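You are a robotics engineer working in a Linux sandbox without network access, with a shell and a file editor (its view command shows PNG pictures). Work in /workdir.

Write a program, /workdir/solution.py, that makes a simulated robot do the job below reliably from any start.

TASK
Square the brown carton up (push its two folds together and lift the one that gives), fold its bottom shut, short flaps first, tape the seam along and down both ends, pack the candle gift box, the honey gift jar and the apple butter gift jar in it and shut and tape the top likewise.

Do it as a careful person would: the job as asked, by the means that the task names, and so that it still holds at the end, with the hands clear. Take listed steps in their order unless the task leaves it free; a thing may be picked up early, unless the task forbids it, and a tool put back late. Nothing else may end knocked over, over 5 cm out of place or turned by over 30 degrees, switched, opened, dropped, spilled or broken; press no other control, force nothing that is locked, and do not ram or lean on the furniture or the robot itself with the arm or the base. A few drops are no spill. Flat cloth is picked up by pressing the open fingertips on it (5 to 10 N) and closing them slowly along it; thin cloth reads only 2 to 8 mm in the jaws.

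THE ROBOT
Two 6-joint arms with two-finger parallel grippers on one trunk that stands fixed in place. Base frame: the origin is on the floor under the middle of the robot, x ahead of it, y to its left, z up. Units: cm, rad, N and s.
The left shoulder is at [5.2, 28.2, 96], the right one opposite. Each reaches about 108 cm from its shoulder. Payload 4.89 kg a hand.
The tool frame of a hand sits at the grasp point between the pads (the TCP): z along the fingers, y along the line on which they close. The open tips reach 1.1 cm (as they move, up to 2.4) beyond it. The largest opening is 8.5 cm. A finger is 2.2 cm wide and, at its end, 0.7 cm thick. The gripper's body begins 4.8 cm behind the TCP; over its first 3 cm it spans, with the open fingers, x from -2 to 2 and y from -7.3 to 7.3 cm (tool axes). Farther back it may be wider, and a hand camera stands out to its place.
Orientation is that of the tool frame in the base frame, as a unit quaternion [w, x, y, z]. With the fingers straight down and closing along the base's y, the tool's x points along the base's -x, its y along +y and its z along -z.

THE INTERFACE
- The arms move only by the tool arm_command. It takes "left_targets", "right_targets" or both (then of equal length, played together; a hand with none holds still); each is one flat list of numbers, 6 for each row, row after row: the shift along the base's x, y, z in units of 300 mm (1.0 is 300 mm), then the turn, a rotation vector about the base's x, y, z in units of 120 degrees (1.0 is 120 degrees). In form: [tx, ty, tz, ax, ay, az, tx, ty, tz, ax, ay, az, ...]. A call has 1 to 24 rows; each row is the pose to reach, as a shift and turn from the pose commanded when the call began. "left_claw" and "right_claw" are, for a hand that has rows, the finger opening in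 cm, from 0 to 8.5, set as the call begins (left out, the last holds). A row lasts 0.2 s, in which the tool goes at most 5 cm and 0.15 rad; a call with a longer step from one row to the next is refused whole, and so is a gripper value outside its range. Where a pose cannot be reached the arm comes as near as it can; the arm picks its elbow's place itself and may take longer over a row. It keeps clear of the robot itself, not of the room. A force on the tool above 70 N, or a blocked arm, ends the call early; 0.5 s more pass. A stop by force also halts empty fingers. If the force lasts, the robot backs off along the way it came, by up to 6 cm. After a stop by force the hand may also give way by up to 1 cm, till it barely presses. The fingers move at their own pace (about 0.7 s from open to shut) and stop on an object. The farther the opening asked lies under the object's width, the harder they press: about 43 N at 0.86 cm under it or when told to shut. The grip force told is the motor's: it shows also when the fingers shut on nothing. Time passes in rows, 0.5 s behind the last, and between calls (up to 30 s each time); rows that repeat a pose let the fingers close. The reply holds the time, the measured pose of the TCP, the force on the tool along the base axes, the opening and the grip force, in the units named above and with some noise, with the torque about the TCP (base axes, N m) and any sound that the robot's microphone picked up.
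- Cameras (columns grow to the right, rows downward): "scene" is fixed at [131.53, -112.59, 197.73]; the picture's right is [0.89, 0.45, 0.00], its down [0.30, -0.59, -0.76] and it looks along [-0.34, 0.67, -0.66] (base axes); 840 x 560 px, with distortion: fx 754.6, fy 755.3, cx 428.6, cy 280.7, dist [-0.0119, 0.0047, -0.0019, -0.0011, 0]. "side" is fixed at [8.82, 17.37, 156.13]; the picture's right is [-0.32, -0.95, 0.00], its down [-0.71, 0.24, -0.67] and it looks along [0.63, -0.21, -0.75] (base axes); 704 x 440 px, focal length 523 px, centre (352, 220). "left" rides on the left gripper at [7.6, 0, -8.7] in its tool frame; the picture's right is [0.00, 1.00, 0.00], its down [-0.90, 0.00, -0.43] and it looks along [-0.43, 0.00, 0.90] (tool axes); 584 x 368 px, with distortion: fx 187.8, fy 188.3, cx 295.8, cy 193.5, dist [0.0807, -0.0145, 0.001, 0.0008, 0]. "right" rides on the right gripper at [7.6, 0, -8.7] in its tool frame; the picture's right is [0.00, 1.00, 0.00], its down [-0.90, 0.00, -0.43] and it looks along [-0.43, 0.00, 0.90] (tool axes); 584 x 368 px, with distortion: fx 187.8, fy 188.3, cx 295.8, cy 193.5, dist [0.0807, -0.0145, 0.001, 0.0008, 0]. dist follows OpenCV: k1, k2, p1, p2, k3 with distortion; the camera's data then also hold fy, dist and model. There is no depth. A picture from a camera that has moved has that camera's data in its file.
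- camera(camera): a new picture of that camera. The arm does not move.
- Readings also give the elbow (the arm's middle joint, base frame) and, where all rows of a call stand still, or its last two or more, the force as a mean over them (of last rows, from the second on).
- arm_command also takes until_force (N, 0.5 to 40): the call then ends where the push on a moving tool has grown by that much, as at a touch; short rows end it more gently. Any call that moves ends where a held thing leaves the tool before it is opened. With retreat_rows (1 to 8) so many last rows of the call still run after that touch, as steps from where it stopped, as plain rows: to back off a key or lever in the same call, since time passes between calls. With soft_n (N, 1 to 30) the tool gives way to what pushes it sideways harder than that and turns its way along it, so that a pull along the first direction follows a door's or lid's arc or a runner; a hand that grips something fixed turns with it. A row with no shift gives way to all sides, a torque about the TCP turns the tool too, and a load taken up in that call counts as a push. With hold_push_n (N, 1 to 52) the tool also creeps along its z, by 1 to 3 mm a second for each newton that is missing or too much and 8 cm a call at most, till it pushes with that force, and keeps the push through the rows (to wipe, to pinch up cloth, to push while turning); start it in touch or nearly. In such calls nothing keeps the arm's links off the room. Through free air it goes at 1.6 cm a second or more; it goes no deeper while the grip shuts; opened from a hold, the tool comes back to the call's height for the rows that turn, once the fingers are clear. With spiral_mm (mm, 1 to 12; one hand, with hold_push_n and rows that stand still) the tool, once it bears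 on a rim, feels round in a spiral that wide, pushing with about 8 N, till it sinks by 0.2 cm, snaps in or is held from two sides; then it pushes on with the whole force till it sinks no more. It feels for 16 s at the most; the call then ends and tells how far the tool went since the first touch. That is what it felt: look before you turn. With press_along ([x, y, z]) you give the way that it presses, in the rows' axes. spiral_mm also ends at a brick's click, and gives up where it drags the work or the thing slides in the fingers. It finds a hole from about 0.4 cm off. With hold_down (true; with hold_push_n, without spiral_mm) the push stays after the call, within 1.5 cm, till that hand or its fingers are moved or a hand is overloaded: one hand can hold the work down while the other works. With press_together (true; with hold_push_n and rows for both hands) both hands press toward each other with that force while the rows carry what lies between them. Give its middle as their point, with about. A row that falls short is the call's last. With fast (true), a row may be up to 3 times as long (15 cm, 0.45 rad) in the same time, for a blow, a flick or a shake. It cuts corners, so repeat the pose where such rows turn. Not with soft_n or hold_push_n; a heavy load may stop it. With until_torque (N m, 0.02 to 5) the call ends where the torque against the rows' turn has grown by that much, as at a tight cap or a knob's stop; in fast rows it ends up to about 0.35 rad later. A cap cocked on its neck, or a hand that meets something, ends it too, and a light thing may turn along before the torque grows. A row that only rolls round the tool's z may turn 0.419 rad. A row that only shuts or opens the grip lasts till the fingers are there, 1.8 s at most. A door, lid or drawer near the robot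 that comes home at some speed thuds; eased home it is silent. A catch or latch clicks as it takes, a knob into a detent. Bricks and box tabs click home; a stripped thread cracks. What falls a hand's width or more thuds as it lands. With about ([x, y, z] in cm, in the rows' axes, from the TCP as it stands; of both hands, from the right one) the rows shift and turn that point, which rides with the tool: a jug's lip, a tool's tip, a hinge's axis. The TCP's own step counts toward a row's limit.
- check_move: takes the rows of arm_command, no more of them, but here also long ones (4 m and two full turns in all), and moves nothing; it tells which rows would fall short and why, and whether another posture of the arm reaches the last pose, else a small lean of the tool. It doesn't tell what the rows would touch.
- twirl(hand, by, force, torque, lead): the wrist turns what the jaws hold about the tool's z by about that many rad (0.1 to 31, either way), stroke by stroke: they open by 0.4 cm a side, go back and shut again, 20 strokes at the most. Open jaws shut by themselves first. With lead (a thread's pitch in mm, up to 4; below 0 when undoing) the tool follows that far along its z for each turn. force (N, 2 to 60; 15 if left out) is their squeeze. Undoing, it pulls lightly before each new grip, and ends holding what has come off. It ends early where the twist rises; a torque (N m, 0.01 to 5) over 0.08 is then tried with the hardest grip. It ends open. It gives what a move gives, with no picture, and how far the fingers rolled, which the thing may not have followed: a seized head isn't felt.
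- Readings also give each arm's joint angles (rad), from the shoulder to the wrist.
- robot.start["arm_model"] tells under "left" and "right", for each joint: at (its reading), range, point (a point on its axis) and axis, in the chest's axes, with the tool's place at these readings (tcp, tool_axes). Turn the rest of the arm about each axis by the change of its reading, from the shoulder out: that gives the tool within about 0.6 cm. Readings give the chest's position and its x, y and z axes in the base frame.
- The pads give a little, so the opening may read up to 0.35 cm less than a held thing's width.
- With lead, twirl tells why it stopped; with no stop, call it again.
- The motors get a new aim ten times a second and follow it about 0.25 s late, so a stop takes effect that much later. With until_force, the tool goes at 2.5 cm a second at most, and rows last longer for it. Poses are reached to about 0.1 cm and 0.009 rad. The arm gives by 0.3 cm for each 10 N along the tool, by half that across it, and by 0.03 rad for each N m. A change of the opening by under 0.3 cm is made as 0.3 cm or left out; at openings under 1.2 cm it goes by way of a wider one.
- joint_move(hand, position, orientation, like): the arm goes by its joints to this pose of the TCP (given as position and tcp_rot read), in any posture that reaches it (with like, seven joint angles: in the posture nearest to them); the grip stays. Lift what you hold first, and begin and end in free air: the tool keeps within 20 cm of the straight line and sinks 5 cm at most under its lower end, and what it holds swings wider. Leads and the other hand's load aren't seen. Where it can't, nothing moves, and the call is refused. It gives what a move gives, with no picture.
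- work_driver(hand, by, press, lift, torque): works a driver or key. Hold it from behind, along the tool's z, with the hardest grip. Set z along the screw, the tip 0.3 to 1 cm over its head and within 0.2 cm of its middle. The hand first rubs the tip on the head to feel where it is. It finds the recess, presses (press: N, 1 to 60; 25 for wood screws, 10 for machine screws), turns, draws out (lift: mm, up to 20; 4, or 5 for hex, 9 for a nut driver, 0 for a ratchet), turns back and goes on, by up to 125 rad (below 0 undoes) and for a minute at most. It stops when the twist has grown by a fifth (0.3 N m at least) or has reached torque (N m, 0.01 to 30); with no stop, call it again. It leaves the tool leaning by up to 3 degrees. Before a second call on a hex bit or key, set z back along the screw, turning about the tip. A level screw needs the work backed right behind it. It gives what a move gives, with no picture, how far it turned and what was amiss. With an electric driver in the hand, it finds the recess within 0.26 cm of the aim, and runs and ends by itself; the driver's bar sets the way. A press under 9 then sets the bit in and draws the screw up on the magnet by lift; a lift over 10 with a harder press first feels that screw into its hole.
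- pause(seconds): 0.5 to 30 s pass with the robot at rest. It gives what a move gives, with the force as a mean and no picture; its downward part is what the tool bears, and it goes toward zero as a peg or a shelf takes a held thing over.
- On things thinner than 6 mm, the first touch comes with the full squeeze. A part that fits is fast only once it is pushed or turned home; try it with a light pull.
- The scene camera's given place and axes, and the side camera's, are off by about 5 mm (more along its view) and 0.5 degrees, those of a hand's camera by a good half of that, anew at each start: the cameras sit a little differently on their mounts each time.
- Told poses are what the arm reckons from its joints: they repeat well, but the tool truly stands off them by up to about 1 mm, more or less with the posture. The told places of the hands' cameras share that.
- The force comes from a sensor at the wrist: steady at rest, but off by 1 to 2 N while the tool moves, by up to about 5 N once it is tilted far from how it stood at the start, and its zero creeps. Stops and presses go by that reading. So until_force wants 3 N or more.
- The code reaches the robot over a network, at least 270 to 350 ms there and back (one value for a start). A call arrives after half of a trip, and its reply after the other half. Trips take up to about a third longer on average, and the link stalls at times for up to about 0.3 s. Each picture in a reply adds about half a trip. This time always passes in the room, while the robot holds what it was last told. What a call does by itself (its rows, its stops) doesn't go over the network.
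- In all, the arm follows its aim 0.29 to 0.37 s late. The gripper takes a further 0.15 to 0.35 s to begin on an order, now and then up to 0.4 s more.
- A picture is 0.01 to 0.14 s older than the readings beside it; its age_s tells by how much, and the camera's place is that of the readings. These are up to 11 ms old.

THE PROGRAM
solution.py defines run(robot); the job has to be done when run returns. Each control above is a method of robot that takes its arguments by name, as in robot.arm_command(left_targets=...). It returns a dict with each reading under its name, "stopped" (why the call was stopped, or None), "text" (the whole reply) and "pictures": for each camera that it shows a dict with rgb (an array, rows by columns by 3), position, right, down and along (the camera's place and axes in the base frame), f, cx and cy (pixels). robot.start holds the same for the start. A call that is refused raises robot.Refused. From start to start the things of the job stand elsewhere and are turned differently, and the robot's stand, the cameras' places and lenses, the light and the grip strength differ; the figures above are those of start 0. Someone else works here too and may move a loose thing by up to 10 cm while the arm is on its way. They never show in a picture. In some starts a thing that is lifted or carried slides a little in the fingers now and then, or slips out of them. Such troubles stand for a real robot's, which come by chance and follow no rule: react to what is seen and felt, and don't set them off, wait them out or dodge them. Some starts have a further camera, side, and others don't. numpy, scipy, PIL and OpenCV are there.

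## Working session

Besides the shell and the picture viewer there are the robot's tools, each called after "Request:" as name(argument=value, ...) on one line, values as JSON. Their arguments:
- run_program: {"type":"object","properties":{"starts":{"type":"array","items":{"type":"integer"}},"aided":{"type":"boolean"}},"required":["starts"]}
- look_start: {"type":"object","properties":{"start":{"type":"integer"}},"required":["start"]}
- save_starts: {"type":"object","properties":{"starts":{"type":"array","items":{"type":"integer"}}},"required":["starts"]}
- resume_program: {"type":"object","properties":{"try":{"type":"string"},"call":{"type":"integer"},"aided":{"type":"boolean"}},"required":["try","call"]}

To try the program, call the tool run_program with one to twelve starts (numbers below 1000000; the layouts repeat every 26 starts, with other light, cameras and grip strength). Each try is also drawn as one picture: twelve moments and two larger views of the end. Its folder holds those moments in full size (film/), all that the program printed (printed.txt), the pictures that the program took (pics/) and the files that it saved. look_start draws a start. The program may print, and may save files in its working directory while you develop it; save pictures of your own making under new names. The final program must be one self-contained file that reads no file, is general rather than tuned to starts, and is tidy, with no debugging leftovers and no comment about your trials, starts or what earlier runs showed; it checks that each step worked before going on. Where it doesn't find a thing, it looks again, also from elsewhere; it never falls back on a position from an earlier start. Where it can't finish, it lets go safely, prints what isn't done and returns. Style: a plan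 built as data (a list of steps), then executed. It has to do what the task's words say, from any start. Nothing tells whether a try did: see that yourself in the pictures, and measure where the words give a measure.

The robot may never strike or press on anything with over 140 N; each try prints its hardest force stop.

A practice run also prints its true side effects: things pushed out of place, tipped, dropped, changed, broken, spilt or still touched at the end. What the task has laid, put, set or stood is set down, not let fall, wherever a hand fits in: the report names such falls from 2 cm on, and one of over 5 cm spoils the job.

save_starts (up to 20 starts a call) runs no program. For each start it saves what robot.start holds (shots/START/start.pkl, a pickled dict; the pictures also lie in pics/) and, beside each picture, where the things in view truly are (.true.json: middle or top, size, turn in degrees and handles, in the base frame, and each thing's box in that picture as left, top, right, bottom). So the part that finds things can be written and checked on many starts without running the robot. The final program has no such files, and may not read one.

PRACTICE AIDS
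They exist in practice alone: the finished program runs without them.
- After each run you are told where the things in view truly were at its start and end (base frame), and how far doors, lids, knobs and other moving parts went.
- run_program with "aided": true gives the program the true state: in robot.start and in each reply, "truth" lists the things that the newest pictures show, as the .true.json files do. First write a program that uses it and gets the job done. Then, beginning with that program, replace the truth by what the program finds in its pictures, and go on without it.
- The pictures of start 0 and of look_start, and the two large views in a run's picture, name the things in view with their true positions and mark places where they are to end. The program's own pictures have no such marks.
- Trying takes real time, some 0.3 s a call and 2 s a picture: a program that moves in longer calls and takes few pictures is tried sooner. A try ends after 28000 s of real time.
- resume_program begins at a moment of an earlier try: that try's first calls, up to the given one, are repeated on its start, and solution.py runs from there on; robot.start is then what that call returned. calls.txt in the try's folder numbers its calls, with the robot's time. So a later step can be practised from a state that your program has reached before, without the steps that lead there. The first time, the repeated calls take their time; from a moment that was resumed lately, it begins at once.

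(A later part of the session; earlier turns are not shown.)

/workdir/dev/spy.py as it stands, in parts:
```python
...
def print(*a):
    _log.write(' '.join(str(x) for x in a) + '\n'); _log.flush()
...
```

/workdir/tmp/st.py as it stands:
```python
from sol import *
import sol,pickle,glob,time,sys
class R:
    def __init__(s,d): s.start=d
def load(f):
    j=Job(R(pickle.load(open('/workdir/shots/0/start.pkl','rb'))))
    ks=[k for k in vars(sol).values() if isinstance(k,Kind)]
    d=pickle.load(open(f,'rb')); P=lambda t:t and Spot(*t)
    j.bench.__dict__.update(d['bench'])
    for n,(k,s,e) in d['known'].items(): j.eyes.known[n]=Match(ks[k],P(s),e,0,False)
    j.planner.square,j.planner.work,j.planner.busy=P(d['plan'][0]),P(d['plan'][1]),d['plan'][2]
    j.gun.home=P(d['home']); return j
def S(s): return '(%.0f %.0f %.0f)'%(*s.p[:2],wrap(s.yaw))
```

View /workdir/tmp/a.png

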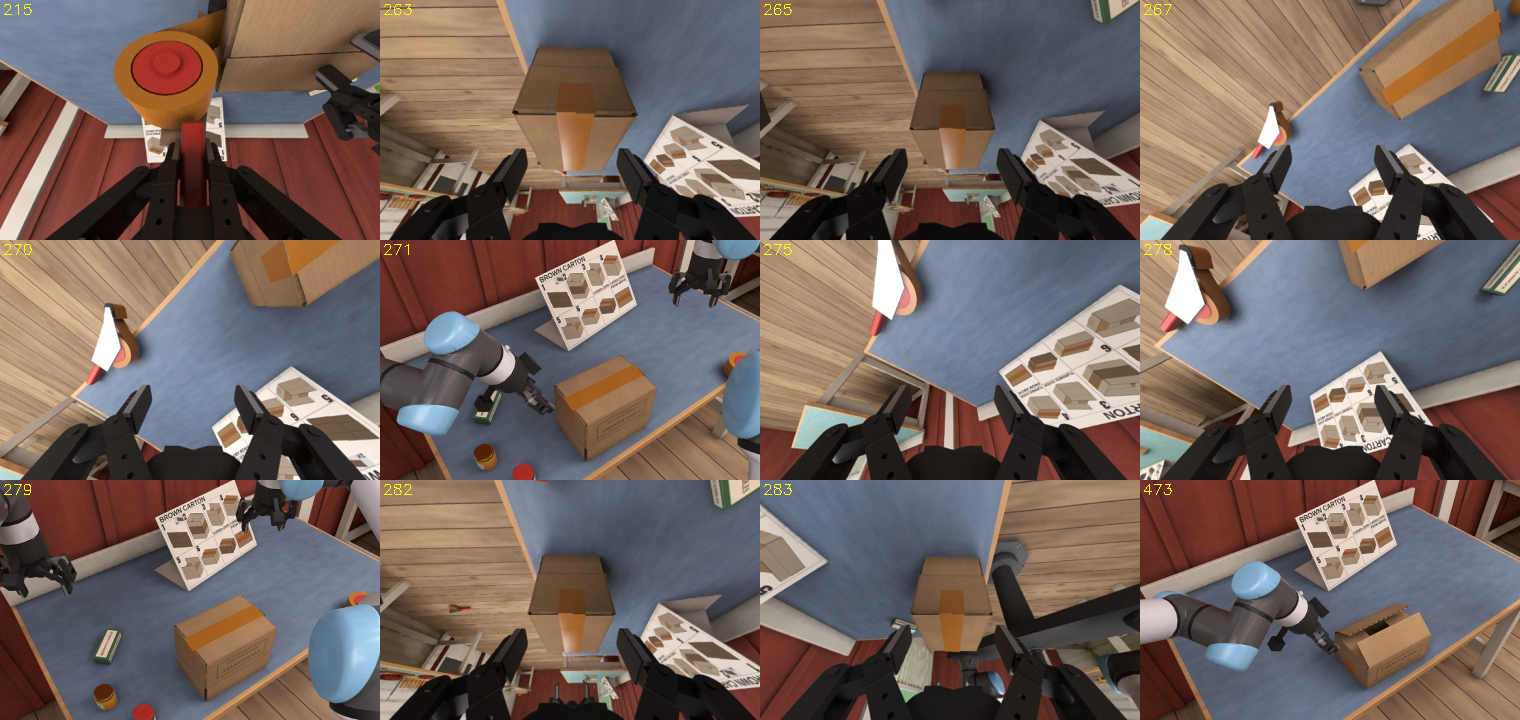

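```bash
cd /workdir; sed -n '205,226p' runs/115_start223/calls.txt | tr '\n' ';'; echo; grep -n 'down_near_end\|lay_strip\|put_back\|gauge' runs/113_start22/forces.txt | sed 's/ l \[.* r \[/ r [/' | cut -d: -f2- | awk '$1>=195 && $1<=232 || $1<165' | cut -c1-70 | tail -24; cd tmp; cat > t67.py <<'E'
from st import *
import json
for k in (267,270):
    d=json.load(open('/workdir/runs/115_start223/pics/%d_right.json'%k)); print(k,np.round(d['position']),np.round(d['along'],2))
E
python3 t67.py; grep -n 'def overlook' -A8 ../src/2_arms.py
```

```text
205 497.6 s arm_command;206 498.7 s arm_command;207 500.0 s arm_command;208 501.3 s arm_command;209 502.6 s arm_command;210 503.9 s arm_command;211 505.6 s arm_command;212 507.3 s arm_command;213 508.6 s arm_command;214 509.9 s arm_command;215 511.0 s arm_command;216 512.7 s arm_command;217 514.4 s arm_command;218 516.3 s arm_command;219 522.0 s arm_command;220 526.0 s arm_command;221 527.3 s arm_command;222 532.7 s arm_command;223 533.0 s camera;224 535.5 s arm_command;225 535.8 s camera;226 538.8 s arm_command;
197 507 lay_strip.down_near_end r [-26.8  -0.1  31.4] F[ 0 -1 -4] w2.2
198 509 down_near_end.roll r [-26.1  -0.   31.4] F[-5 -2 -5] w2.2 g22 
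199 510 down_near_end.roll r [-26.1  -0.   31.4] F[-5 -2 -5] w2.2 g23 
200 511 down_near_end.roll r [-26.1  -0.   30.4] F[-5 -1 -4] w2.3 g22 
201 513 down_near_end.roll r [-26.   -0.1  29.4] F[-5 -1 -4] w2.3 g23 
202 514 down_near_end.roll r [-25.9  -0.1  28.3] F[-5 -1 -3] w2.3 g22 
203 516 down_near_end.roll r [-25.9  -0.1  27.6] F[-6 -1 -3] w2.3 g23 
204 517 lay_strip.down_near_end r [-25.   -0.   28.3] F[-2 -2 -4] w2.3
205 519 lay_strip.down_near_end r [-23.8  -0.   29.3] F[-2 -1 -4] w2.3
206 521 lay_strip.down_near_end r [-23.3  -0.1  29.7] F[-3 -1 -4] w2.3
207 522 lay_strip.down_near_end r [-22.7  -0.1  30.1] F[-3  0 -4] w2.3
208 524 lay_strip.down_near_end r [-26.6  -0.   30. ] F[ 2  0 -4] w2.2
209 526 tape.lay_strip r [-26.5  -0.   30.1] F[ 2  0 -4] w2.2 g23 
210 528 tape.lay_strip r [-26.5  -0.   30.1] F[ 2  0 -4] w2.2 g23 
211 534 tape.lay_strip r [-1.7  0.1 42.7] F[ 3  0 -4] w2.2 g22 
212 540 tape.lay_strip r [28.1  0.2 34.7] F[ 3  0 -3] w2.2 g23 
213 542 tape.lay_strip r [28.   0.2 25.7] F[ 2  0 -4] w2.2 g23 
214 548 put_back.travel r [38.6  2.9 21. ] F[ 2  0 -4] w2.2 g23 
215 554 put_back.travel r [47.4  3.4 14.7] F[ 2  1 -3] w2.2 g22 
216 559 put_back.travel r [53.   2.2  8.3] F[ 2  0 -4] w2.2 g23 
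218 562 tape.put_back r [52.9  2.1  5.7] F[ 3  0 -3] w2.2 g22 
219 565 put_back.feel r [52.9  2.1  3.4] F[ 3  0 -2] w2.2 g23 stopped 
220 567 put_back.release r [52.9  2.1  3.4] F[3 0 0] w6.1 g0 
221 569 tape.put_back r [53.3 -0.7 12.1] F[2 0 0] w6.1 g0 
267 [ 63. -24. 124.] [ 0.43  0.03 -0.9 ]
270 [ 76. -23. 116.] [ 0.43  0.03 -0.9 ]
114:def overlook(hand, point, distance, short=0.0):
115-    """A pose from which the hand's camera, aimed this far short of a point, sees it from above, past the fingers."""
116-    point = point - short * outward(hand, point)
117-    direction = outward(hand, point)
118-    for tilt in range(0, 51, 5):
119-        R = leaning(direction, tilt)
120-        pose = Pose(point - (R[:, 2] - 0.1 * R[:, 0]) * distance - R @ EYE, R)
121-        if room(hand, pose) > 2:
122-            break
```

```bash
cd /workdir; ls; wc -l src/*; cat dev/b.sh
```

```text
dev
pics
runs
shots
solution.py
src
src_053
src_071
src_076
src_078
src_083
src_092
src_100
src_108
src_115
start0
tmp
   158 src/1_base.py
   330 src/2_arms.py
   285 src/3_sight.py
    96 src/4_bench.py
   165 src/5_eyes.py
   282 src/6_poses.py
   235 src/7_carton.py
   200 src/8a_gifts.py
   518 src/8b_gun.py
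    67 src/9_plan.py
  2336 total
#!/bin/bash
# b.sh ['{opt}' [experiment file]] -> solution.py with spy (dev); b.sh final -> plain
cd /workdir; cat src/[0-9]*.py > tmp/sol.py; cat tmp/sol.py > solution.py
if [ "$1" != final ]; then echo "OPT = ${1:-{\}}" >> solution.py; cat dev/spy.py >> solution.py; fi
if [ -n "$2" ]; then cat dev/$2 >> solution.py; fi
python3 -c "import ast;ast.parse(open('/workdir/solution.py').read())"
```

```bash
cd /workdir; sed -n 1,420p src/8b_gun.py
```

```text
# ---------------------------------------------------------------- handling the tape gun

# A drag: where the gun lies, which of its points is drawn which way, the fingers' poses, and where it lies after.
Drag = namedtuple('Drag', 'worth start rank way first last after')


def over_grip(grip, distance=9.0):
    """The pose from which the fingers come over the handle."""
    return moved(grip, grip.R @ (GUN_GRIP.R[2] * distance - (0, 0, 3)))


def laying_poses(spot, grip):
    """The hand on the roll, leaning the gun so far over that it sinks onto its plate at this spot, and drawn back."""
    flat = gun_grip_pose(GUN, spot, grip)
    rim, turn = spot.world(ROLL) + ROLL_RADIUS * flat.R[:, 2], spin(cross(UP, flat.R[:, 2]), 40)
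    return [Pose(rim + turn @ (flat.p - back * flat.R[:, 2] - rim), turn @ flat.R) for back in (0, 9)]


def flipping_poses(spot):
    """The hand on the end of the handle: raising it until the gun hangs, and, rolled over, laying it down again."""
    up = [Pose(spot.at(u, 0, z), camera_over(leaning(spot.u, tilt)))
          for u, z, tilt in ((-3, 3.3, 45), (-1, 14, 45), (9, 31, 50))]
    down = [Pose(spot.at(u, 0, z), leaning(spot.u, tilt))
            for u, z, tilt in ((9, 31, 50), (11, 29.5, 62), (3, 20, 50), (-1.5, 12, 40), (-3, 3.6, 30))]
    return up, down


def gun_stations(kind, spot):
    """What the right hand has to reach in order to take the gun, or to turn it over, where it lies."""
    if kind is GUN_PLATE_UP:
        up, down = flipping_poses(spot)
        swung = [(0, beside, 18, 6.0) for beside in (-14, 14)]
        stations = [Station({'right': pose}) for pose in (up[0], up[-1], down[1], down[-1])]
        return stations + [Station({'right': down[0]}, swung)]
    grip = gun_grip_pose(kind, spot)
    return [Station({'right': pose}) for pose in (grip, over_grip(grip))]


def drag_points(kind, spot):
    """Points on a lying gun by which to drag it: the end of the handle, the roll, its near rim, the roller."""
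    mirror = vec(1, 1 if kind is GUN else -1, 1)
    roll = ROLL * mirror + UP * 5.3
    rim = roll - 4.5 * spot.axes @ outward('right', spot.world(roll))
    return [vec(-5, 0, 4.6), roll, rim, ROLLER * mirror + UP * 5.8]


def dragged(spot, point, way, length):
    """Where the gun comes to lie when a point of it is drawn along a heading."""
    lever, yaw = 0.8 * (point[:2] - (11, 0)), spot.yaw
    for _ in range(length):
        yaw += math.degrees((lever[0] * sin(way - yaw) - lever[1] * cos(way - yaw)) / (25 + lever @ lever))
    return Spot(*(spot.world(point) + heading(way) * length)[:2], yaw).step(*-point[:2])


def slid_grip(slide):
    """The hand in the gun's frame after the roll has shifted by slide[:3] and the gun has pitched about it."""
    R = spin(vec(0, 1, 0), 5 * slide[3])
    return Pose(ROLL + R @ (GUN_GRIP.p - ROLL) - slide[:3], R @ GUN_GRIP.R)


class TapeGun:
    """Fetches the tape gun with the right hand however it lies, follows it in the fingers, and puts it back."""
    AROUND = ('table', GUN.name)

    def __init__(self, arms, eyes, planner, carton):
        self.arms, self.eyes, self.planner, self.carton, self.bench = arms, eyes, planner, carton, planner.bench
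        self.home, self.grip, self.first_sight, self.slide = None, GUN_GRIP, np.zeros(4), np.zeros(4)
        self.drags, self.misses = [], []

    def look(self):
        return self.eyes.inspect(lambda match: self.eyes.look_over('right', match.spot.at(9), 33), *GUNS)

    def clearance(self, spot):
        """The room that a gun lying at this spot has to the table's edge and to other things."""
        to_edge = self.planner.support(spot.step(8), 12, 3)
        return min(to_edge, self.bench.headroom(carpet(spot.step(9), 16, 6), self.AROUND))

    def ease(self, kind, spot):
        """The room that there is to take the gun, or to turn it over, at a spot; none where that has failed twice."""
        if sum(spot.near(miss, 6, 25) for miss in self.misses) > 1:
            return 0.0
        return self.planner.margins(gun_stations(kind, spot), self.AROUND).min()

    def finger_on(self, point):
        """Shut fingertips on a point, as upright and as far beyond it as they can reach."""
        choices = []
        for beyond, tilt, turn in itertools.product((0.5, 0.1, -0.3), range(20, 71, 3), (-9, 9, -14, 14)):
            way = spin(UP, turn) @ outward('right', point)
            pose = touching(point + way * (1.1 * cos(tilt) + beyond), UP, camera_over(leaning(way, tilt)), 0)
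            choices.append((min(room('right', pose), 1.2) + 0.5 * beyond, pose))
        return max(choices, key=lambda choice: choice[0])[1]

    def in_vain(self, spot, rank, way):
        """Whether much the same drag has been tried and has left the gun where it is."""
        return any(spot.near(old.start, 1.0, 4) and rank == old.rank and cos(way - old.way) > 0.7 for old in self.drags)

    def best_drag(self, kind, spot):
        """The drag that helps most, if there is any."""
        def has_room(pose):
            return self.planner.margins([Station({'right': pose})], self.AROUND)[0] > 0.1

        choices = []
        for rank, point in enumerate(drag_points(kind, spot)):
            first = self.finger_on(spot.world(point))
            ways = [way for way in range(0, 360, 15) if not self.in_vain(spot, rank, way)]
            for way, length in itertools.product(ways, (4, 8, 13, 19)) if has_room(first) else ():
                after, last = dragged(spot, point, way, length), swept('right', first, heading(way) * length)
                if has_room(last):
                    halfway = self.clearance(dragged(spot, point, way, length // 2))
                    lack = min(self.clearance(after) - 3, 0) + min(halfway - min(self.clearance(spot), 0), 0)
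                    worth = min(self.ease(kind, after), 4) + 3 * lack - 0.05 * length - 0.3 * rank
                    choices.append(Drag(worth, spot, rank, way, first, last, after))
        return max(choices, key=lambda choice: choice.worth, default=None)

    def drag(self, kind, spot):
        arms, drag = self.arms, self.best_drag(kind, spot)
        if not drag:
            raise Cramped('the tape gun is out of reach')
        arms.travel({'right': moved(drag.first, UP * 4 - drag.first.R[:, 2] * 4)}, {'right': 0})
        arms.move({'right': moved(drag.first, UP * 2)}, step=1.5)
        early = arms.feel('right', -UP * 4, force=6)[2] - drag.first.p[2]
        if early > -1.5:
            self.drags.append(drag)
            arms.shift('right', -UP * 0.4)
            arms.move({'right': moved(drag.last, UP * (early - 0.4))}, step=0.6)
            self.eyes.expect(kind, drag.after)
        arms.shift('right', UP * 6 - drag.first.R[:, 2] * 2, step=1.5)

    def room_over(self, *poses):
        """The room that the hand has in these poses and just above them."""
        stations = [Station({'right': moved(pose, UP * height)}) for pose in poses for height in (0, 6)]
        return self.planner.margins(stations, self.AROUND).min()

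    def hold_on_roll(self, kind, spot):
        """The best grip on the roll of a gun on edge, and the pose for it, leaning sideways if that is needed."""
        choices = []
        for grip, lean in itertools.product(ROLL_GRIPS, range(-24, 25, 6)):
            pose = gun_grip_pose(kind, spot, grip)
            pose = Pose(pose.p, spin(spot.u, lean) @ pose.R)
            choices.append((min(self.room_over(pose), 1.5) - abs(lean) / 40, grip, pose))
        _, grip, pose = max(choices, key=lambda choice: choice[0])
        if self.room_over(pose) < 0:
            raise Cramped('the tape gun is out of reach')
        return grip, pose

    def place_to_lay(self, grip):
        """The roomiest spot to lay the gun down from a grip on its roll, and to take it by its handle."""
        free = (self.bench.inset > 8) & (depth_inside(self.bench.heights(self.AROUND) <= 0) > 8)
        places = [place for place in Bench.CELLS[::5, ::5][free[::5, ::5]] if norm(place - SHOULDER) < FINGER_REACH]
        choices = []
        for place, yaw in itertools.product(places, range(0, 360, 30)):
            spot = Spot(*place[:2], yaw).step(*-ROLL[:2])
            if self.clearance(spot) > 1:
                least = min(self.room_over(*laying_poses(spot, grip)), self.clearance(spot))
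                choices.append((min(least, 4) + 0.3 * min(self.ease(GUN, spot), 4), least, spot))
        choices = [choice for choice in choices if choice[1] > 0.5]
        if not choices:
            raise Cramped('there is no room to lay the tape gun down')
        return max(choices, key=lambda choice: choice[0])[2]

    def lay_down(self, kind, spot):
        """Takes a gun that stands on edge by its roll, and lays it on its plate where there is room."""
        arms, (grip, pose) = self.arms, self.hold_on_roll(kind, spot)
        goal = self.place_to_lay(grip)
        leaning_over, drawn_back = laying_poses(goal, grip)
        arms.travel({'right': moved(pose, UP * 6)}, {'right': 8.5})
        arms.approach({'right': pose})
        arms.grip('right', kind, 4.0, 2 * GUN_HALF_WIDTH + 0.4, gun_load(grip), slack=1.4)
        try:
            arms.lift('right', 4)
            arms.travel({'right': moved(leaning_over, UP * 6)})
            self.eyes.expect(GUN, goal)
        finally:
            if arms.held['right']:
                arms.feel('right', -UP * (arms.aim['right'].p[2] - TABLE - 5))
                arms.release('right', 8.5)
                arms.lose('right', GUN)
        arms.shift('right', drawn_back.p - leaning_over.p, step=1.0)

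    def look_closely(self, kind):
        def look(match):
            return self.eyes.look_from({'right': over_grip(gun_grip_pose(kind, match.spot))})

        return self.eyes.inspect(look, kind, tolerance=2.0).spot

    def close_on(self, kind, grip, opening, load):
        self.misses.append(self.eyes.spot(kind))
        self.arms.travel({'right': over_grip(grip)}, {'right': 6})
        self.arms.move({'right': over_grip(grip, 4)})
        self.arms.approach({'right': grip})
        self.arms.grip('right', kind, opening, 2.2, load)
        self.misses.clear()

    def flip(self):
        """Turns over a gun that lies plate up. Held lightly by the end of its handle, it pivots in the fingers."""
        spot = self.look_closely(GUN_PLATE_UP)
        up, down = flipping_poses(spot)
        self.close_on(GUN_PLATE_UP, up[0], 1.7, ())
        try:
            self.arms.move(*({'right': pose} for pose in up[1:]), step=1.0, turn=0.05)
            self.arms.swing('right', down[0], 1.7, turn=0.08)
            self.arms.move(*({'right': pose} for pose in down[1:]), step=0.7, turn=0.05)
        finally:
            self.arms.release('right', 6)
        self.arms.shift('right', UP * 8 - spot.u * 4)
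        self.eyes.expect(GUN, spot)

    def improve(self, kind, spot):
        """Takes one step toward a gun that lies on its plate with room at its handle."""
        self.arms.travel({'left': aside('left')})
        if kind is GUN_PLATE_UP and self.ease(kind, spot) > 1.0:
            self.flip()
        elif kind in (GUN, GUN_PLATE_UP):
            self.drag(kind, spot)
        else:
            self.lay_down(kind, spot)

    def make_ready(self, needed=1.0):
        """Rights the gun and moves it until the hand has the needed room at its handle. Tells how it lies then."""
        for _ in range(12):
            kind, spot = self.look()[:2]
            if kind in (GUN, GUN_ON_NOSE) and self.ease(kind, spot) > needed:
                return kind
            try:
                self.improve(kind, spot)
            except Cramped:
                if not self.carton.give_way(GUN.name):
                    raise
        raise Trouble('the tape gun does not come to lie where it can be taken')

    def sight(self):
        """How the gun sits in the fingers by the hand's camera, in the terms of slid_grip."""
        hand, view = self.arms.pose('right'), self.eyes.take('right')[0]
        parts = (HUB, TAPE._replace(look='held tape'), HANDLE._replace(points=np.maximum(HANDLE.points, (2, -9, -9))))

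        def misfit(slide):
            grip = slid_grip(slide)
            shape = [Part(part.look, hand.p + (part.points - grip.p) @ grip.R @ hand.R.T) for part in parts]
            return -sum(float((mask * votes).sum()) for mask, votes in view.outline(shape))

        slide = np.zeros(4)
        for size in (1.0, 0.3):
            options = {'initial_simplex': slide + size * np.eye(5, 4, -1), 'xatol': 0.01, 'fatol': 1.0}
            slide = minimize(misfit, slide, method='Nelder-Mead', options=options).x
        return slide

    def follow(self):
        """Takes note if the gun has slid in the fingers. Tells whether they still hold it well enough for work."""
        slide = self.sight() - self.first_sight
        if np.abs(slide - self.slide).max() > 0.4:
            before, after = slid_grip(self.slide), slid_grip(slide)
            self.slide, self.grip = slide, Pose(self.grip.p + after.p - before.p, after.R)
            self.arms.load['right'] = gun_load(self.grip)
        along, beside, high = self.grip.p - GUN_GRIP.p
        return -4.5 < along < 2 and abs(beside) < 0.8 and abs(high) < 1.0 and abs(5 * slide[3]) < 12

    def fallen(self):
        return GUN.name in self.arms.lost

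    def take(self):
        kind = self.make_ready()
        spot = self.look_closely(kind) if kind is GUN else self.eyes.spot(kind)
        if not self.home or kind is GUN and not self.fallen() and not self.in_the_way():
            self.home = spot
        self.close_on(GUN, gun_grip_pose(kind, spot), 0, gun_load(GUN_GRIP))
        self.grip, self.first_sight, self.slide = GUN_GRIP, self.sight(), np.zeros(4)
        self.arms.lift('right', 4)

    def resting_place(self):
        """Its home, or the nearest free spot to that where the hand can lay it down as it holds it now."""
        def worth(change):
            spot = self.home.step(*change)
            grip = gun_grip_pose(GUN, spot, self.grip)
            lack = min(room('right', grip, moved(grip, UP * 5)) - 0.3, 0) + min(self.clearance(spot) + 2, 0)
            return lack - 0.01 * norm(change * (1, 1, 0.3))

        return self.home.step(*climb(worth, vec(0, 0, 0), (1, 1, 3), [(-30, 30)] * 3, 8, 1))

    def put_back(self):
        arms = self.arms
        if arms.held['right'] is GUN:
            spot = self.resting_place()
            arms.travel({'right': moved(gun_grip_pose(GUN, spot, self.grip), UP * 5)})
            self.follow()
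            grip = gun_grip_pose(GUN, spot, self.grip)
            arms.move({'right': moved(grip, UP * 2.5)}, step=1.0)
            arms.feel('right', -UP * 4.5, force=3.5)
            arms.release('right', 6)
            arms.shift('right', UP * 6 - grip.R[:, 2] * 4)
            self.eyes.expect(GUN, spot)

    def in_the_way(self):
        return np.linalg.norm((extent(self.eyes.known[GUN.name]) - self.planner.work.p)[:, :2], axis=1).min() < 27

    def clear_away(self):
        """Finds the gun if it has slipped from the hand, and takes it away if it lies near the carton."""
        self.put_back()
        if self.eyes.astray(GUN):
            self.eyes.hunt(*GUNS)
        if self.home and self.in_the_way():
            self.take()
            self.put_back()

    def tidy(self):
        """Lays the gun on its plate at its home again if it has fallen."""
        self.clear_away()
        if self.make_ready(-math.inf) is not GUN or self.fallen() and not self.eyes.spot(GUN).near(self.home, 4, 25):
            self.take()
            self.put_back()


# ---------------------------------------------------------------- reaching a gun that lies too far away

def rake_grip(box):
    """The right hand low on the near end of the candle box, so that the box lengthens the fingers."""
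    return Pose(box.at(-4.6, 0, 2.2), camera_over(leaning(box.u, 62)))


def pointing(place):
    """Heading away from the right shoulder, and a little aside, to keep the wrist off the end of its range."""
    return Spot(*place[:2], bearing(outward('right', place)) + 11)


def rake_pose(gun, gap=0.0):
    """The hand with the side of the box against the end of the gun's handle, and as far past it as the arm allows."""
    for beyond in np.arange(2.5, -0.6, -0.25):
        box = pointing(gun.at(-6.2, -1)).step(beyond - 6, -2.4 - gap)
        grip, edge, dip = rake_grip(box), box.at(6), spin(box.v, 9)
        pose = Pose(edge + UP * 1.5 + dip @ (grip.p - edge), dip @ grip.R)
        if room('right', pose) > 0.2:
            break
    return pose


class Rake:
    """Swings the gun's handle toward the robot with the candle box, if the fingers alone cannot get at the gun."""

    def __init__(self, arms, eyes, planner, gifts, gun):
        self.arms, self.eyes, self.planner, self.gifts, self.gun = arms, eyes, planner, gifts, gun

    def needed(self, gun):
        return self.gun.ease(GUN, gun) <= 1 and not self.gun.best_drag(GUN, gun)

    def suits(self, box):
        stations = [Station({'right': moved(rake_grip(box), UP * height)}) for height in (0, 8)]
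        return min(self.planner.margins(stations, without).min() - least
                   for without, least in (((CANDLES.name,), 0.1), (('table', CANDLES.name), 1.2))) > 0

    def take(self):
        """Lays the box so that it points away from the right shoulder, and takes it by its end. Tells the grip."""
        arms, gifts, width = self.arms, self.gifts, HANDLING[CANDLES.name].width
        gifts.recover(CANDLES)
        hand = gifts.hands_for(CANDLES)[0]
        box = next(filter(self.suits, map(pointing, self.planner.parkings(CANDLES, hand, -math.inf))), None)
        if box is None:
            raise Trouble('there is no place to take the candle box by its end')
        gifts.pick(hand, CANDLES)
        gifts.put_on_table(hand, CANDLES, box.p, [box.yaw])
        arms.travel({'left': aside('left', 40)})
        seen = self.eyes.inspect_from('right', moved(rake_grip(box), UP * 8 - box.u * 4), CANDLES)
        grip = rake_grip(Spot(*seen.p[:2], box.yaw + wrap(seen.yaw - box.yaw, 180)))
        arms.approach({'right': grip})
        load = [(*(seen.at(u, 0, 1.6) - grip.p) @ grip.R, 3.0) for u in (-3, 3)]
        arms.grip('right', CANDLES, width - 0.45, width, load)
        arms.shift('right', UP * 8)
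        return grip

    def swing(self, gun):
        track = [gun.step(11.7 + angle / 10, 0, -angle).step(-11) for angle in range(0, 46, 5)]
        self.arms.travel({'right': moved(rake_pose(gun, 1.5), UP * 7)})
        self.arms.approach({'right': rake_pose(gun, 1.5)})
        self.arms.move(*({'right': rake_pose(spot)} for spot in track), {'right': rake_pose(track[-1], 2)}, step=0.4)
        self.arms.shift('right', UP * 6)
        self.eyes.expect(GUN, track[-1])

    def fetch(self):
        if self.needed(self.eyes.spot(GUN)) and self.needed(self.gun.look().spot):
            if room('right', rake_pose(self.eyes.spot(GUN), 1.5)) < 0:
                raise Trouble('the tape gun is out of reach')
            grip = self.take()
            try:
                self.swing(self.eyes.spot(GUN))
            finally:
                if self.arms.held['right']:
                    self.gifts.set_down('right', CANDLES, grip, 4)
            self.arms.lose('right', CANDLES)
            if self.needed(self.gun.look().spot):
                raise Trouble('the tape gun has not come within reach')
        self.gifts.clear_the_way()


# ---------------------------------------------------------------- taping

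class Taper:
    """Lays a strip of tape over the carton's seam."""
    PRESS, HOLD, TAB, WAITING = 6.5, 17.0, 5.4, END + 13

    def __init__(self, arms, eyes, carton, gun):
        self.arms, self.eyes, self.carton, self.gun = arms, eyes, carton, gun

    def at(self, spot, *place):
        return {'right': roller_pose(spot, *place, self.gun.grip)}

    def check_hold(self):
        if not self.gun.follow():
            raise Slipped('the tape gun has slid too far in the fingers')

    def gauge(self, spot):
        """Touches the table with the roller, to learn how far it stands from the hand."""
        self.arms.travel(self.at(spot, self.WAITING, 5, 90, 0, 0))
        self.check_hold()
        self.arms.move(self.at(spot, self.WAITING, 2, 90, 0, 0), step=1.5)
        early = self.arms.feel('right', -UP * 4, force=3.5)[2] - self.at(spot, self.WAITING, 0, 90, 0, 0)['right'].p[2]
        self.gun.grip = moved(self.gun.grip, vec(-early, 0, 0))
        self.arms.shift('right', UP * 3)

    def shut_flaps(self, spot, hinge):
        self.arms.travel({'left': moved(straddle(spot, hinge, 30)[0], UP * 5)}, {'left': 8.5})
        for angle in (30, 40, 47, 55, 65, 80, 90):
            pose, opening = straddle(spot, hinge, angle)
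```

```bash
cd /workdir; sed -n 420,520p src/8b_gun.py; cat src/9_plan.py
```

```text
            pose, opening = straddle(spot, hinge, angle)
            self.arms.move({'left': pose}, step=0.4, claws={'left': opening})

    def hold_down(self):
        """Presses the left hand on the shut flaps, firmly enough that the roller cannot push the carton away."""
        for _ in range(5):
            missing = self.HOLD - self.arms.force('left')[2]
            if missing < 3:
                return
            self.arms.shift('left', -UP * min(0.03 * missing, 0.4), step=0.3)

    def roll(self, spot, track, facing, rest, press):
        """Rolls along a face through (u, z, lean), adjusting the press to the force felt. Tells the last press."""
        normal = spot.u * cos(facing) + UP * sin(facing)
        for u, z, lean in track:
            self.arms.move(self.at(spot, u, z, facing, press, lean), step=0.6, turn=0.08)
            press = float(np.clip(press + 0.5 * (self.PRESS - (self.arms.force('right') - rest) @ normal), -10, 30))
        return press

    def up_far_end(self, spot, top):
        """Sets the tape on the far end and rolls it up onto the top. Tells the force of the hanging gun."""
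        arms, at, low = self.arms, partial(self.at, spot), top - self.TAB
        arms.move(at(END + 2.5, low, 0, 0, 0), step=2.0)
        self.check_hold()
        arms.move(at(END + 2.5, low, 0, 0, 0))
        rest = arms.force('right')
        far = END + (arms.feel('right', -spot.u * 4.5, force=3) - at(END, low, 0, 0, 0)['right'].p) @ spot.u
        self.check_hold()
        self.hold_down()
        self.roll(spot, [(far, z, 0) for z in (low, low, top - 4.3, top - 2.5, top - 1)], 0, rest, self.PRESS)
        arms.move(*(at(far - 0.45 + 0.45 * cos(facing), top - 0.45 + 0.45 * sin(facing), facing, self.PRESS, 0)
                    for facing in range(15, 91, 15)), step=0.25)
        return rest

    def along_seam(self, spot, top, rest):
        """Rolls along the top. Once the tape holds the flaps, the left hand makes room and pins the carton."""
        arms, pin = self.arms, pin_pose(spot, top)
        press = self.roll(spot, [(u, top, 0) for u in (10, 8.5, 6, 3)], 90, rest, self.PRESS + 3)
        arms.shift('left', UP * 3, step=0.5)
        arms.shift('left', spot.v * 10 - spot.u * 8 + UP * 3)
        arms.swing('left', moved(pin, spot.v * 6 - spot.u * 5 + UP * 4), 0)
        arms.move({'left': moved(pin, UP * 1.5)})
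        arms.move({'left': moved(pin, -UP * 0.9)}, step=0.3)
        track = [(u, top, lean) for u, lean in ((0, 8), (-3, 17), (-6, 25), (-8.5, 31), (-10.6, 35))]
        self.roll(spot, track, 90, rest, press)

    def down_near_end(self, spot, top, rest):
        """Takes the roller round the near edge without a load, rolls down, and tilts the gun until its blade cuts."""
        arms, at, near = self.arms, partial(self.at, spot), -END - 0.25
        arms.move(*(at(near + 0.2 + 0.2 * cos(facing), top - 0.1 + 0.2 * sin(facing), facing, 0, lean)
                    for facing, lean in ((90, 38), (120, 44), (150, 50), (180, 56))), step=0.4)
        for _ in range(5):
            arms.move(at(near, top - 1.1, 180, 0, 56), step=0.4)
            if (arms.force('right') - rest)[2] < 8:
                break
            near -= 0.35
            arms.move(at(near + 0.35, top, 180, 0, 56), at(near, top, 180, 0, 56), step=0.4)
        track = [(near + 0.45, top - down, 56) for down in (1.4, 1.4, 2.4, 3.5, 4.6, self.TAB)]
        press = self.roll(spot, track, 180, arms.force('right'), self.PRESS)
        arms.heard = ''
        for lean in (52, 48, 46, *range(44, 37, -1)):
            arms.move(at(*track[-1][:2], 180, press - 3, lean), step=0.4)
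            if 'snap' in arms.heard:
                break
        arms.shift('right', -spot.u * (4 if 'snap' in arms.heard else 14), step=1.0)

    def lay_strip(self, kind, spot, hinge):
        arms, at, top = self.arms, partial(self.at, spot), hinge + 0.4
        self.gauge(spot)
        self.shut_flaps(spot, hinge)
        self.hold_down()
        rest = self.up_far_end(spot, top)
        self.along_seam(spot, top, rest)
        self.down_near_end(spot, top, rest)
        self.eyes.expect(kind, spot, (90, 90, 90, 90))
        arms.shift('left', UP * 4, step=1.0)
        arms.shift('left', spot.v * 12 + UP * 6)
        arms.move(at(-END - 4, top + 5, 180, 0, 42), at(END + 4, top + 5, 90, 0, 0),
                  at(self.WAITING, top - 2, 90, 0, 0), at(self.WAITING, 5, 90, 0, 0), step=2.0)

    def look_by_left(self, kind):
        return self.eyes.inspect(lambda match: self.eyes.look_from({'left': watch_poses(match)['left']}), kind).spot

    def tape(self, kind, hinge):
        if self.eyes.astray(GUN):
            self.look_by_left(kind)
        self.gun.clear_away()
        spot = self.carton.settle(kind).spot
        if self.eyes.sees_tape(spot, hinge + 0.4):
            return
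        self.gun.take()
        if not self.look_by_left(kind).near(spot, 1.5, 3):
            raise Trouble('the carton has moved')
        self.lay_strip(kind, spot, hinge)
        self.gun.put_back()
        if not self.eyes.sees_tape(self.carton.look(kind).spot, hinge + 0.4):
            raise Trouble('the tape does not run along the seam and down both ends')


# ---------------------------------------------------------------- the job

Step = namedtuple('Step', 'what do')
TRIES = 5


class Job:
    def __init__(self, robot):
        self.bench = Bench()
        self.arms = Arms(robot, self.bench)
        self.eyes = Eyes(robot, self.arms, self.bench)
        self.planner = Planner(self.eyes, self.bench)
        self.carton = Carton(self.arms, self.eyes, self.planner)
        self.gifts = Gifts(self.arms, self.eyes, self.planner, self.carton)
        self.gun = TapeGun(self.arms, self.eyes, self.planner, self.carton)
        self.rake = Rake(self.arms, self.eyes, self.planner, self.gifts, self.gun)
        self.taper = Taper(self.arms, self.eyes, self.carton, self.gun)

    def plan(self):
        carton, gifts, taper = self.carton, self.gifts, self.taper
        return [Step('find the things', self.eyes.take_stock),
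                Step('choose where to work', self.planner.choose),
                Step('clear the way', gifts.clear_the_way),
                Step('bring the tape gun within reach', self.rake.fetch),
                Step('square the carton', carton.square),
                Step('turn it bottom up', partial(carton.turn, TUBE, BOTTOM_UP, (SIDE, HALF_TUBE))),
                Step('fold the short bottom flaps', partial(carton.fold_short_flaps, BOTTOM_UP, BOTTOM_HINGE)),
                Step('fold the long bottom flaps', partial(carton.fold_long_flaps, BOTTOM_UP, BOTTOM_HINGE, 0)),
                Step('tape the bottom', partial(taper.tape, BOTTOM_UP, BOTTOM_HINGE)),
                Step('lay the carton on its side', partial(carton.turn, BOTTOM_UP, LYING, (HALF_TUBE, SIDE))),
                Step('stand it on its bottom', partial(carton.turn, LYING, UPRIGHT, (SIDE, 6.3))),
                Step('spread the long top flaps', carton.spread_flaps),
                *(Step(f'pack the {kind.name}', partial(gifts.pack, kind)) for kind in GOODS),
                Step('fold the short top flaps', partial(carton.fold_short_flaps, UPRIGHT, TOP_HINGE)),
                Step('fold the long top flaps', partial(carton.fold_long_flaps, UPRIGHT, TOP_HINGE, -55)),
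                Step('tape the top', partial(taper.tape, UPRIGHT, TOP_HINGE)),
                Step('leave the tape gun in order', self.gun.tidy),
                Step('take the hands away', partial(self.arms.travel, {hand: aside(hand) for hand in HANDS}))]

    def let_go(self):
        """Gets the hands clear, and sets down whatever they hold."""
        actions = [partial(self.arms.back_off, hand) for hand in HANDS] + [self.gun.put_back, self.gifts.put_down_held]
        for action in actions:
            try:
                action()
            except Trouble as trouble:
                print(f'letting go: {trouble}')

    def attempt(self, step):
        for _ in range(TRIES):
            try:
                step.do()
                return True
            except Trouble as trouble:
                print(f'{step.what}: {trouble}')
                self.let_go()
        return False


def run(robot):
    job = Job(robot)
    plan = job.plan()
    for index, step in enumerate(plan):
        if not job.attempt(step):
            print('Not done: ' + '; '.join(left.what for left in plan[index:]))
            return
    print('The carton is packed and taped.')
```

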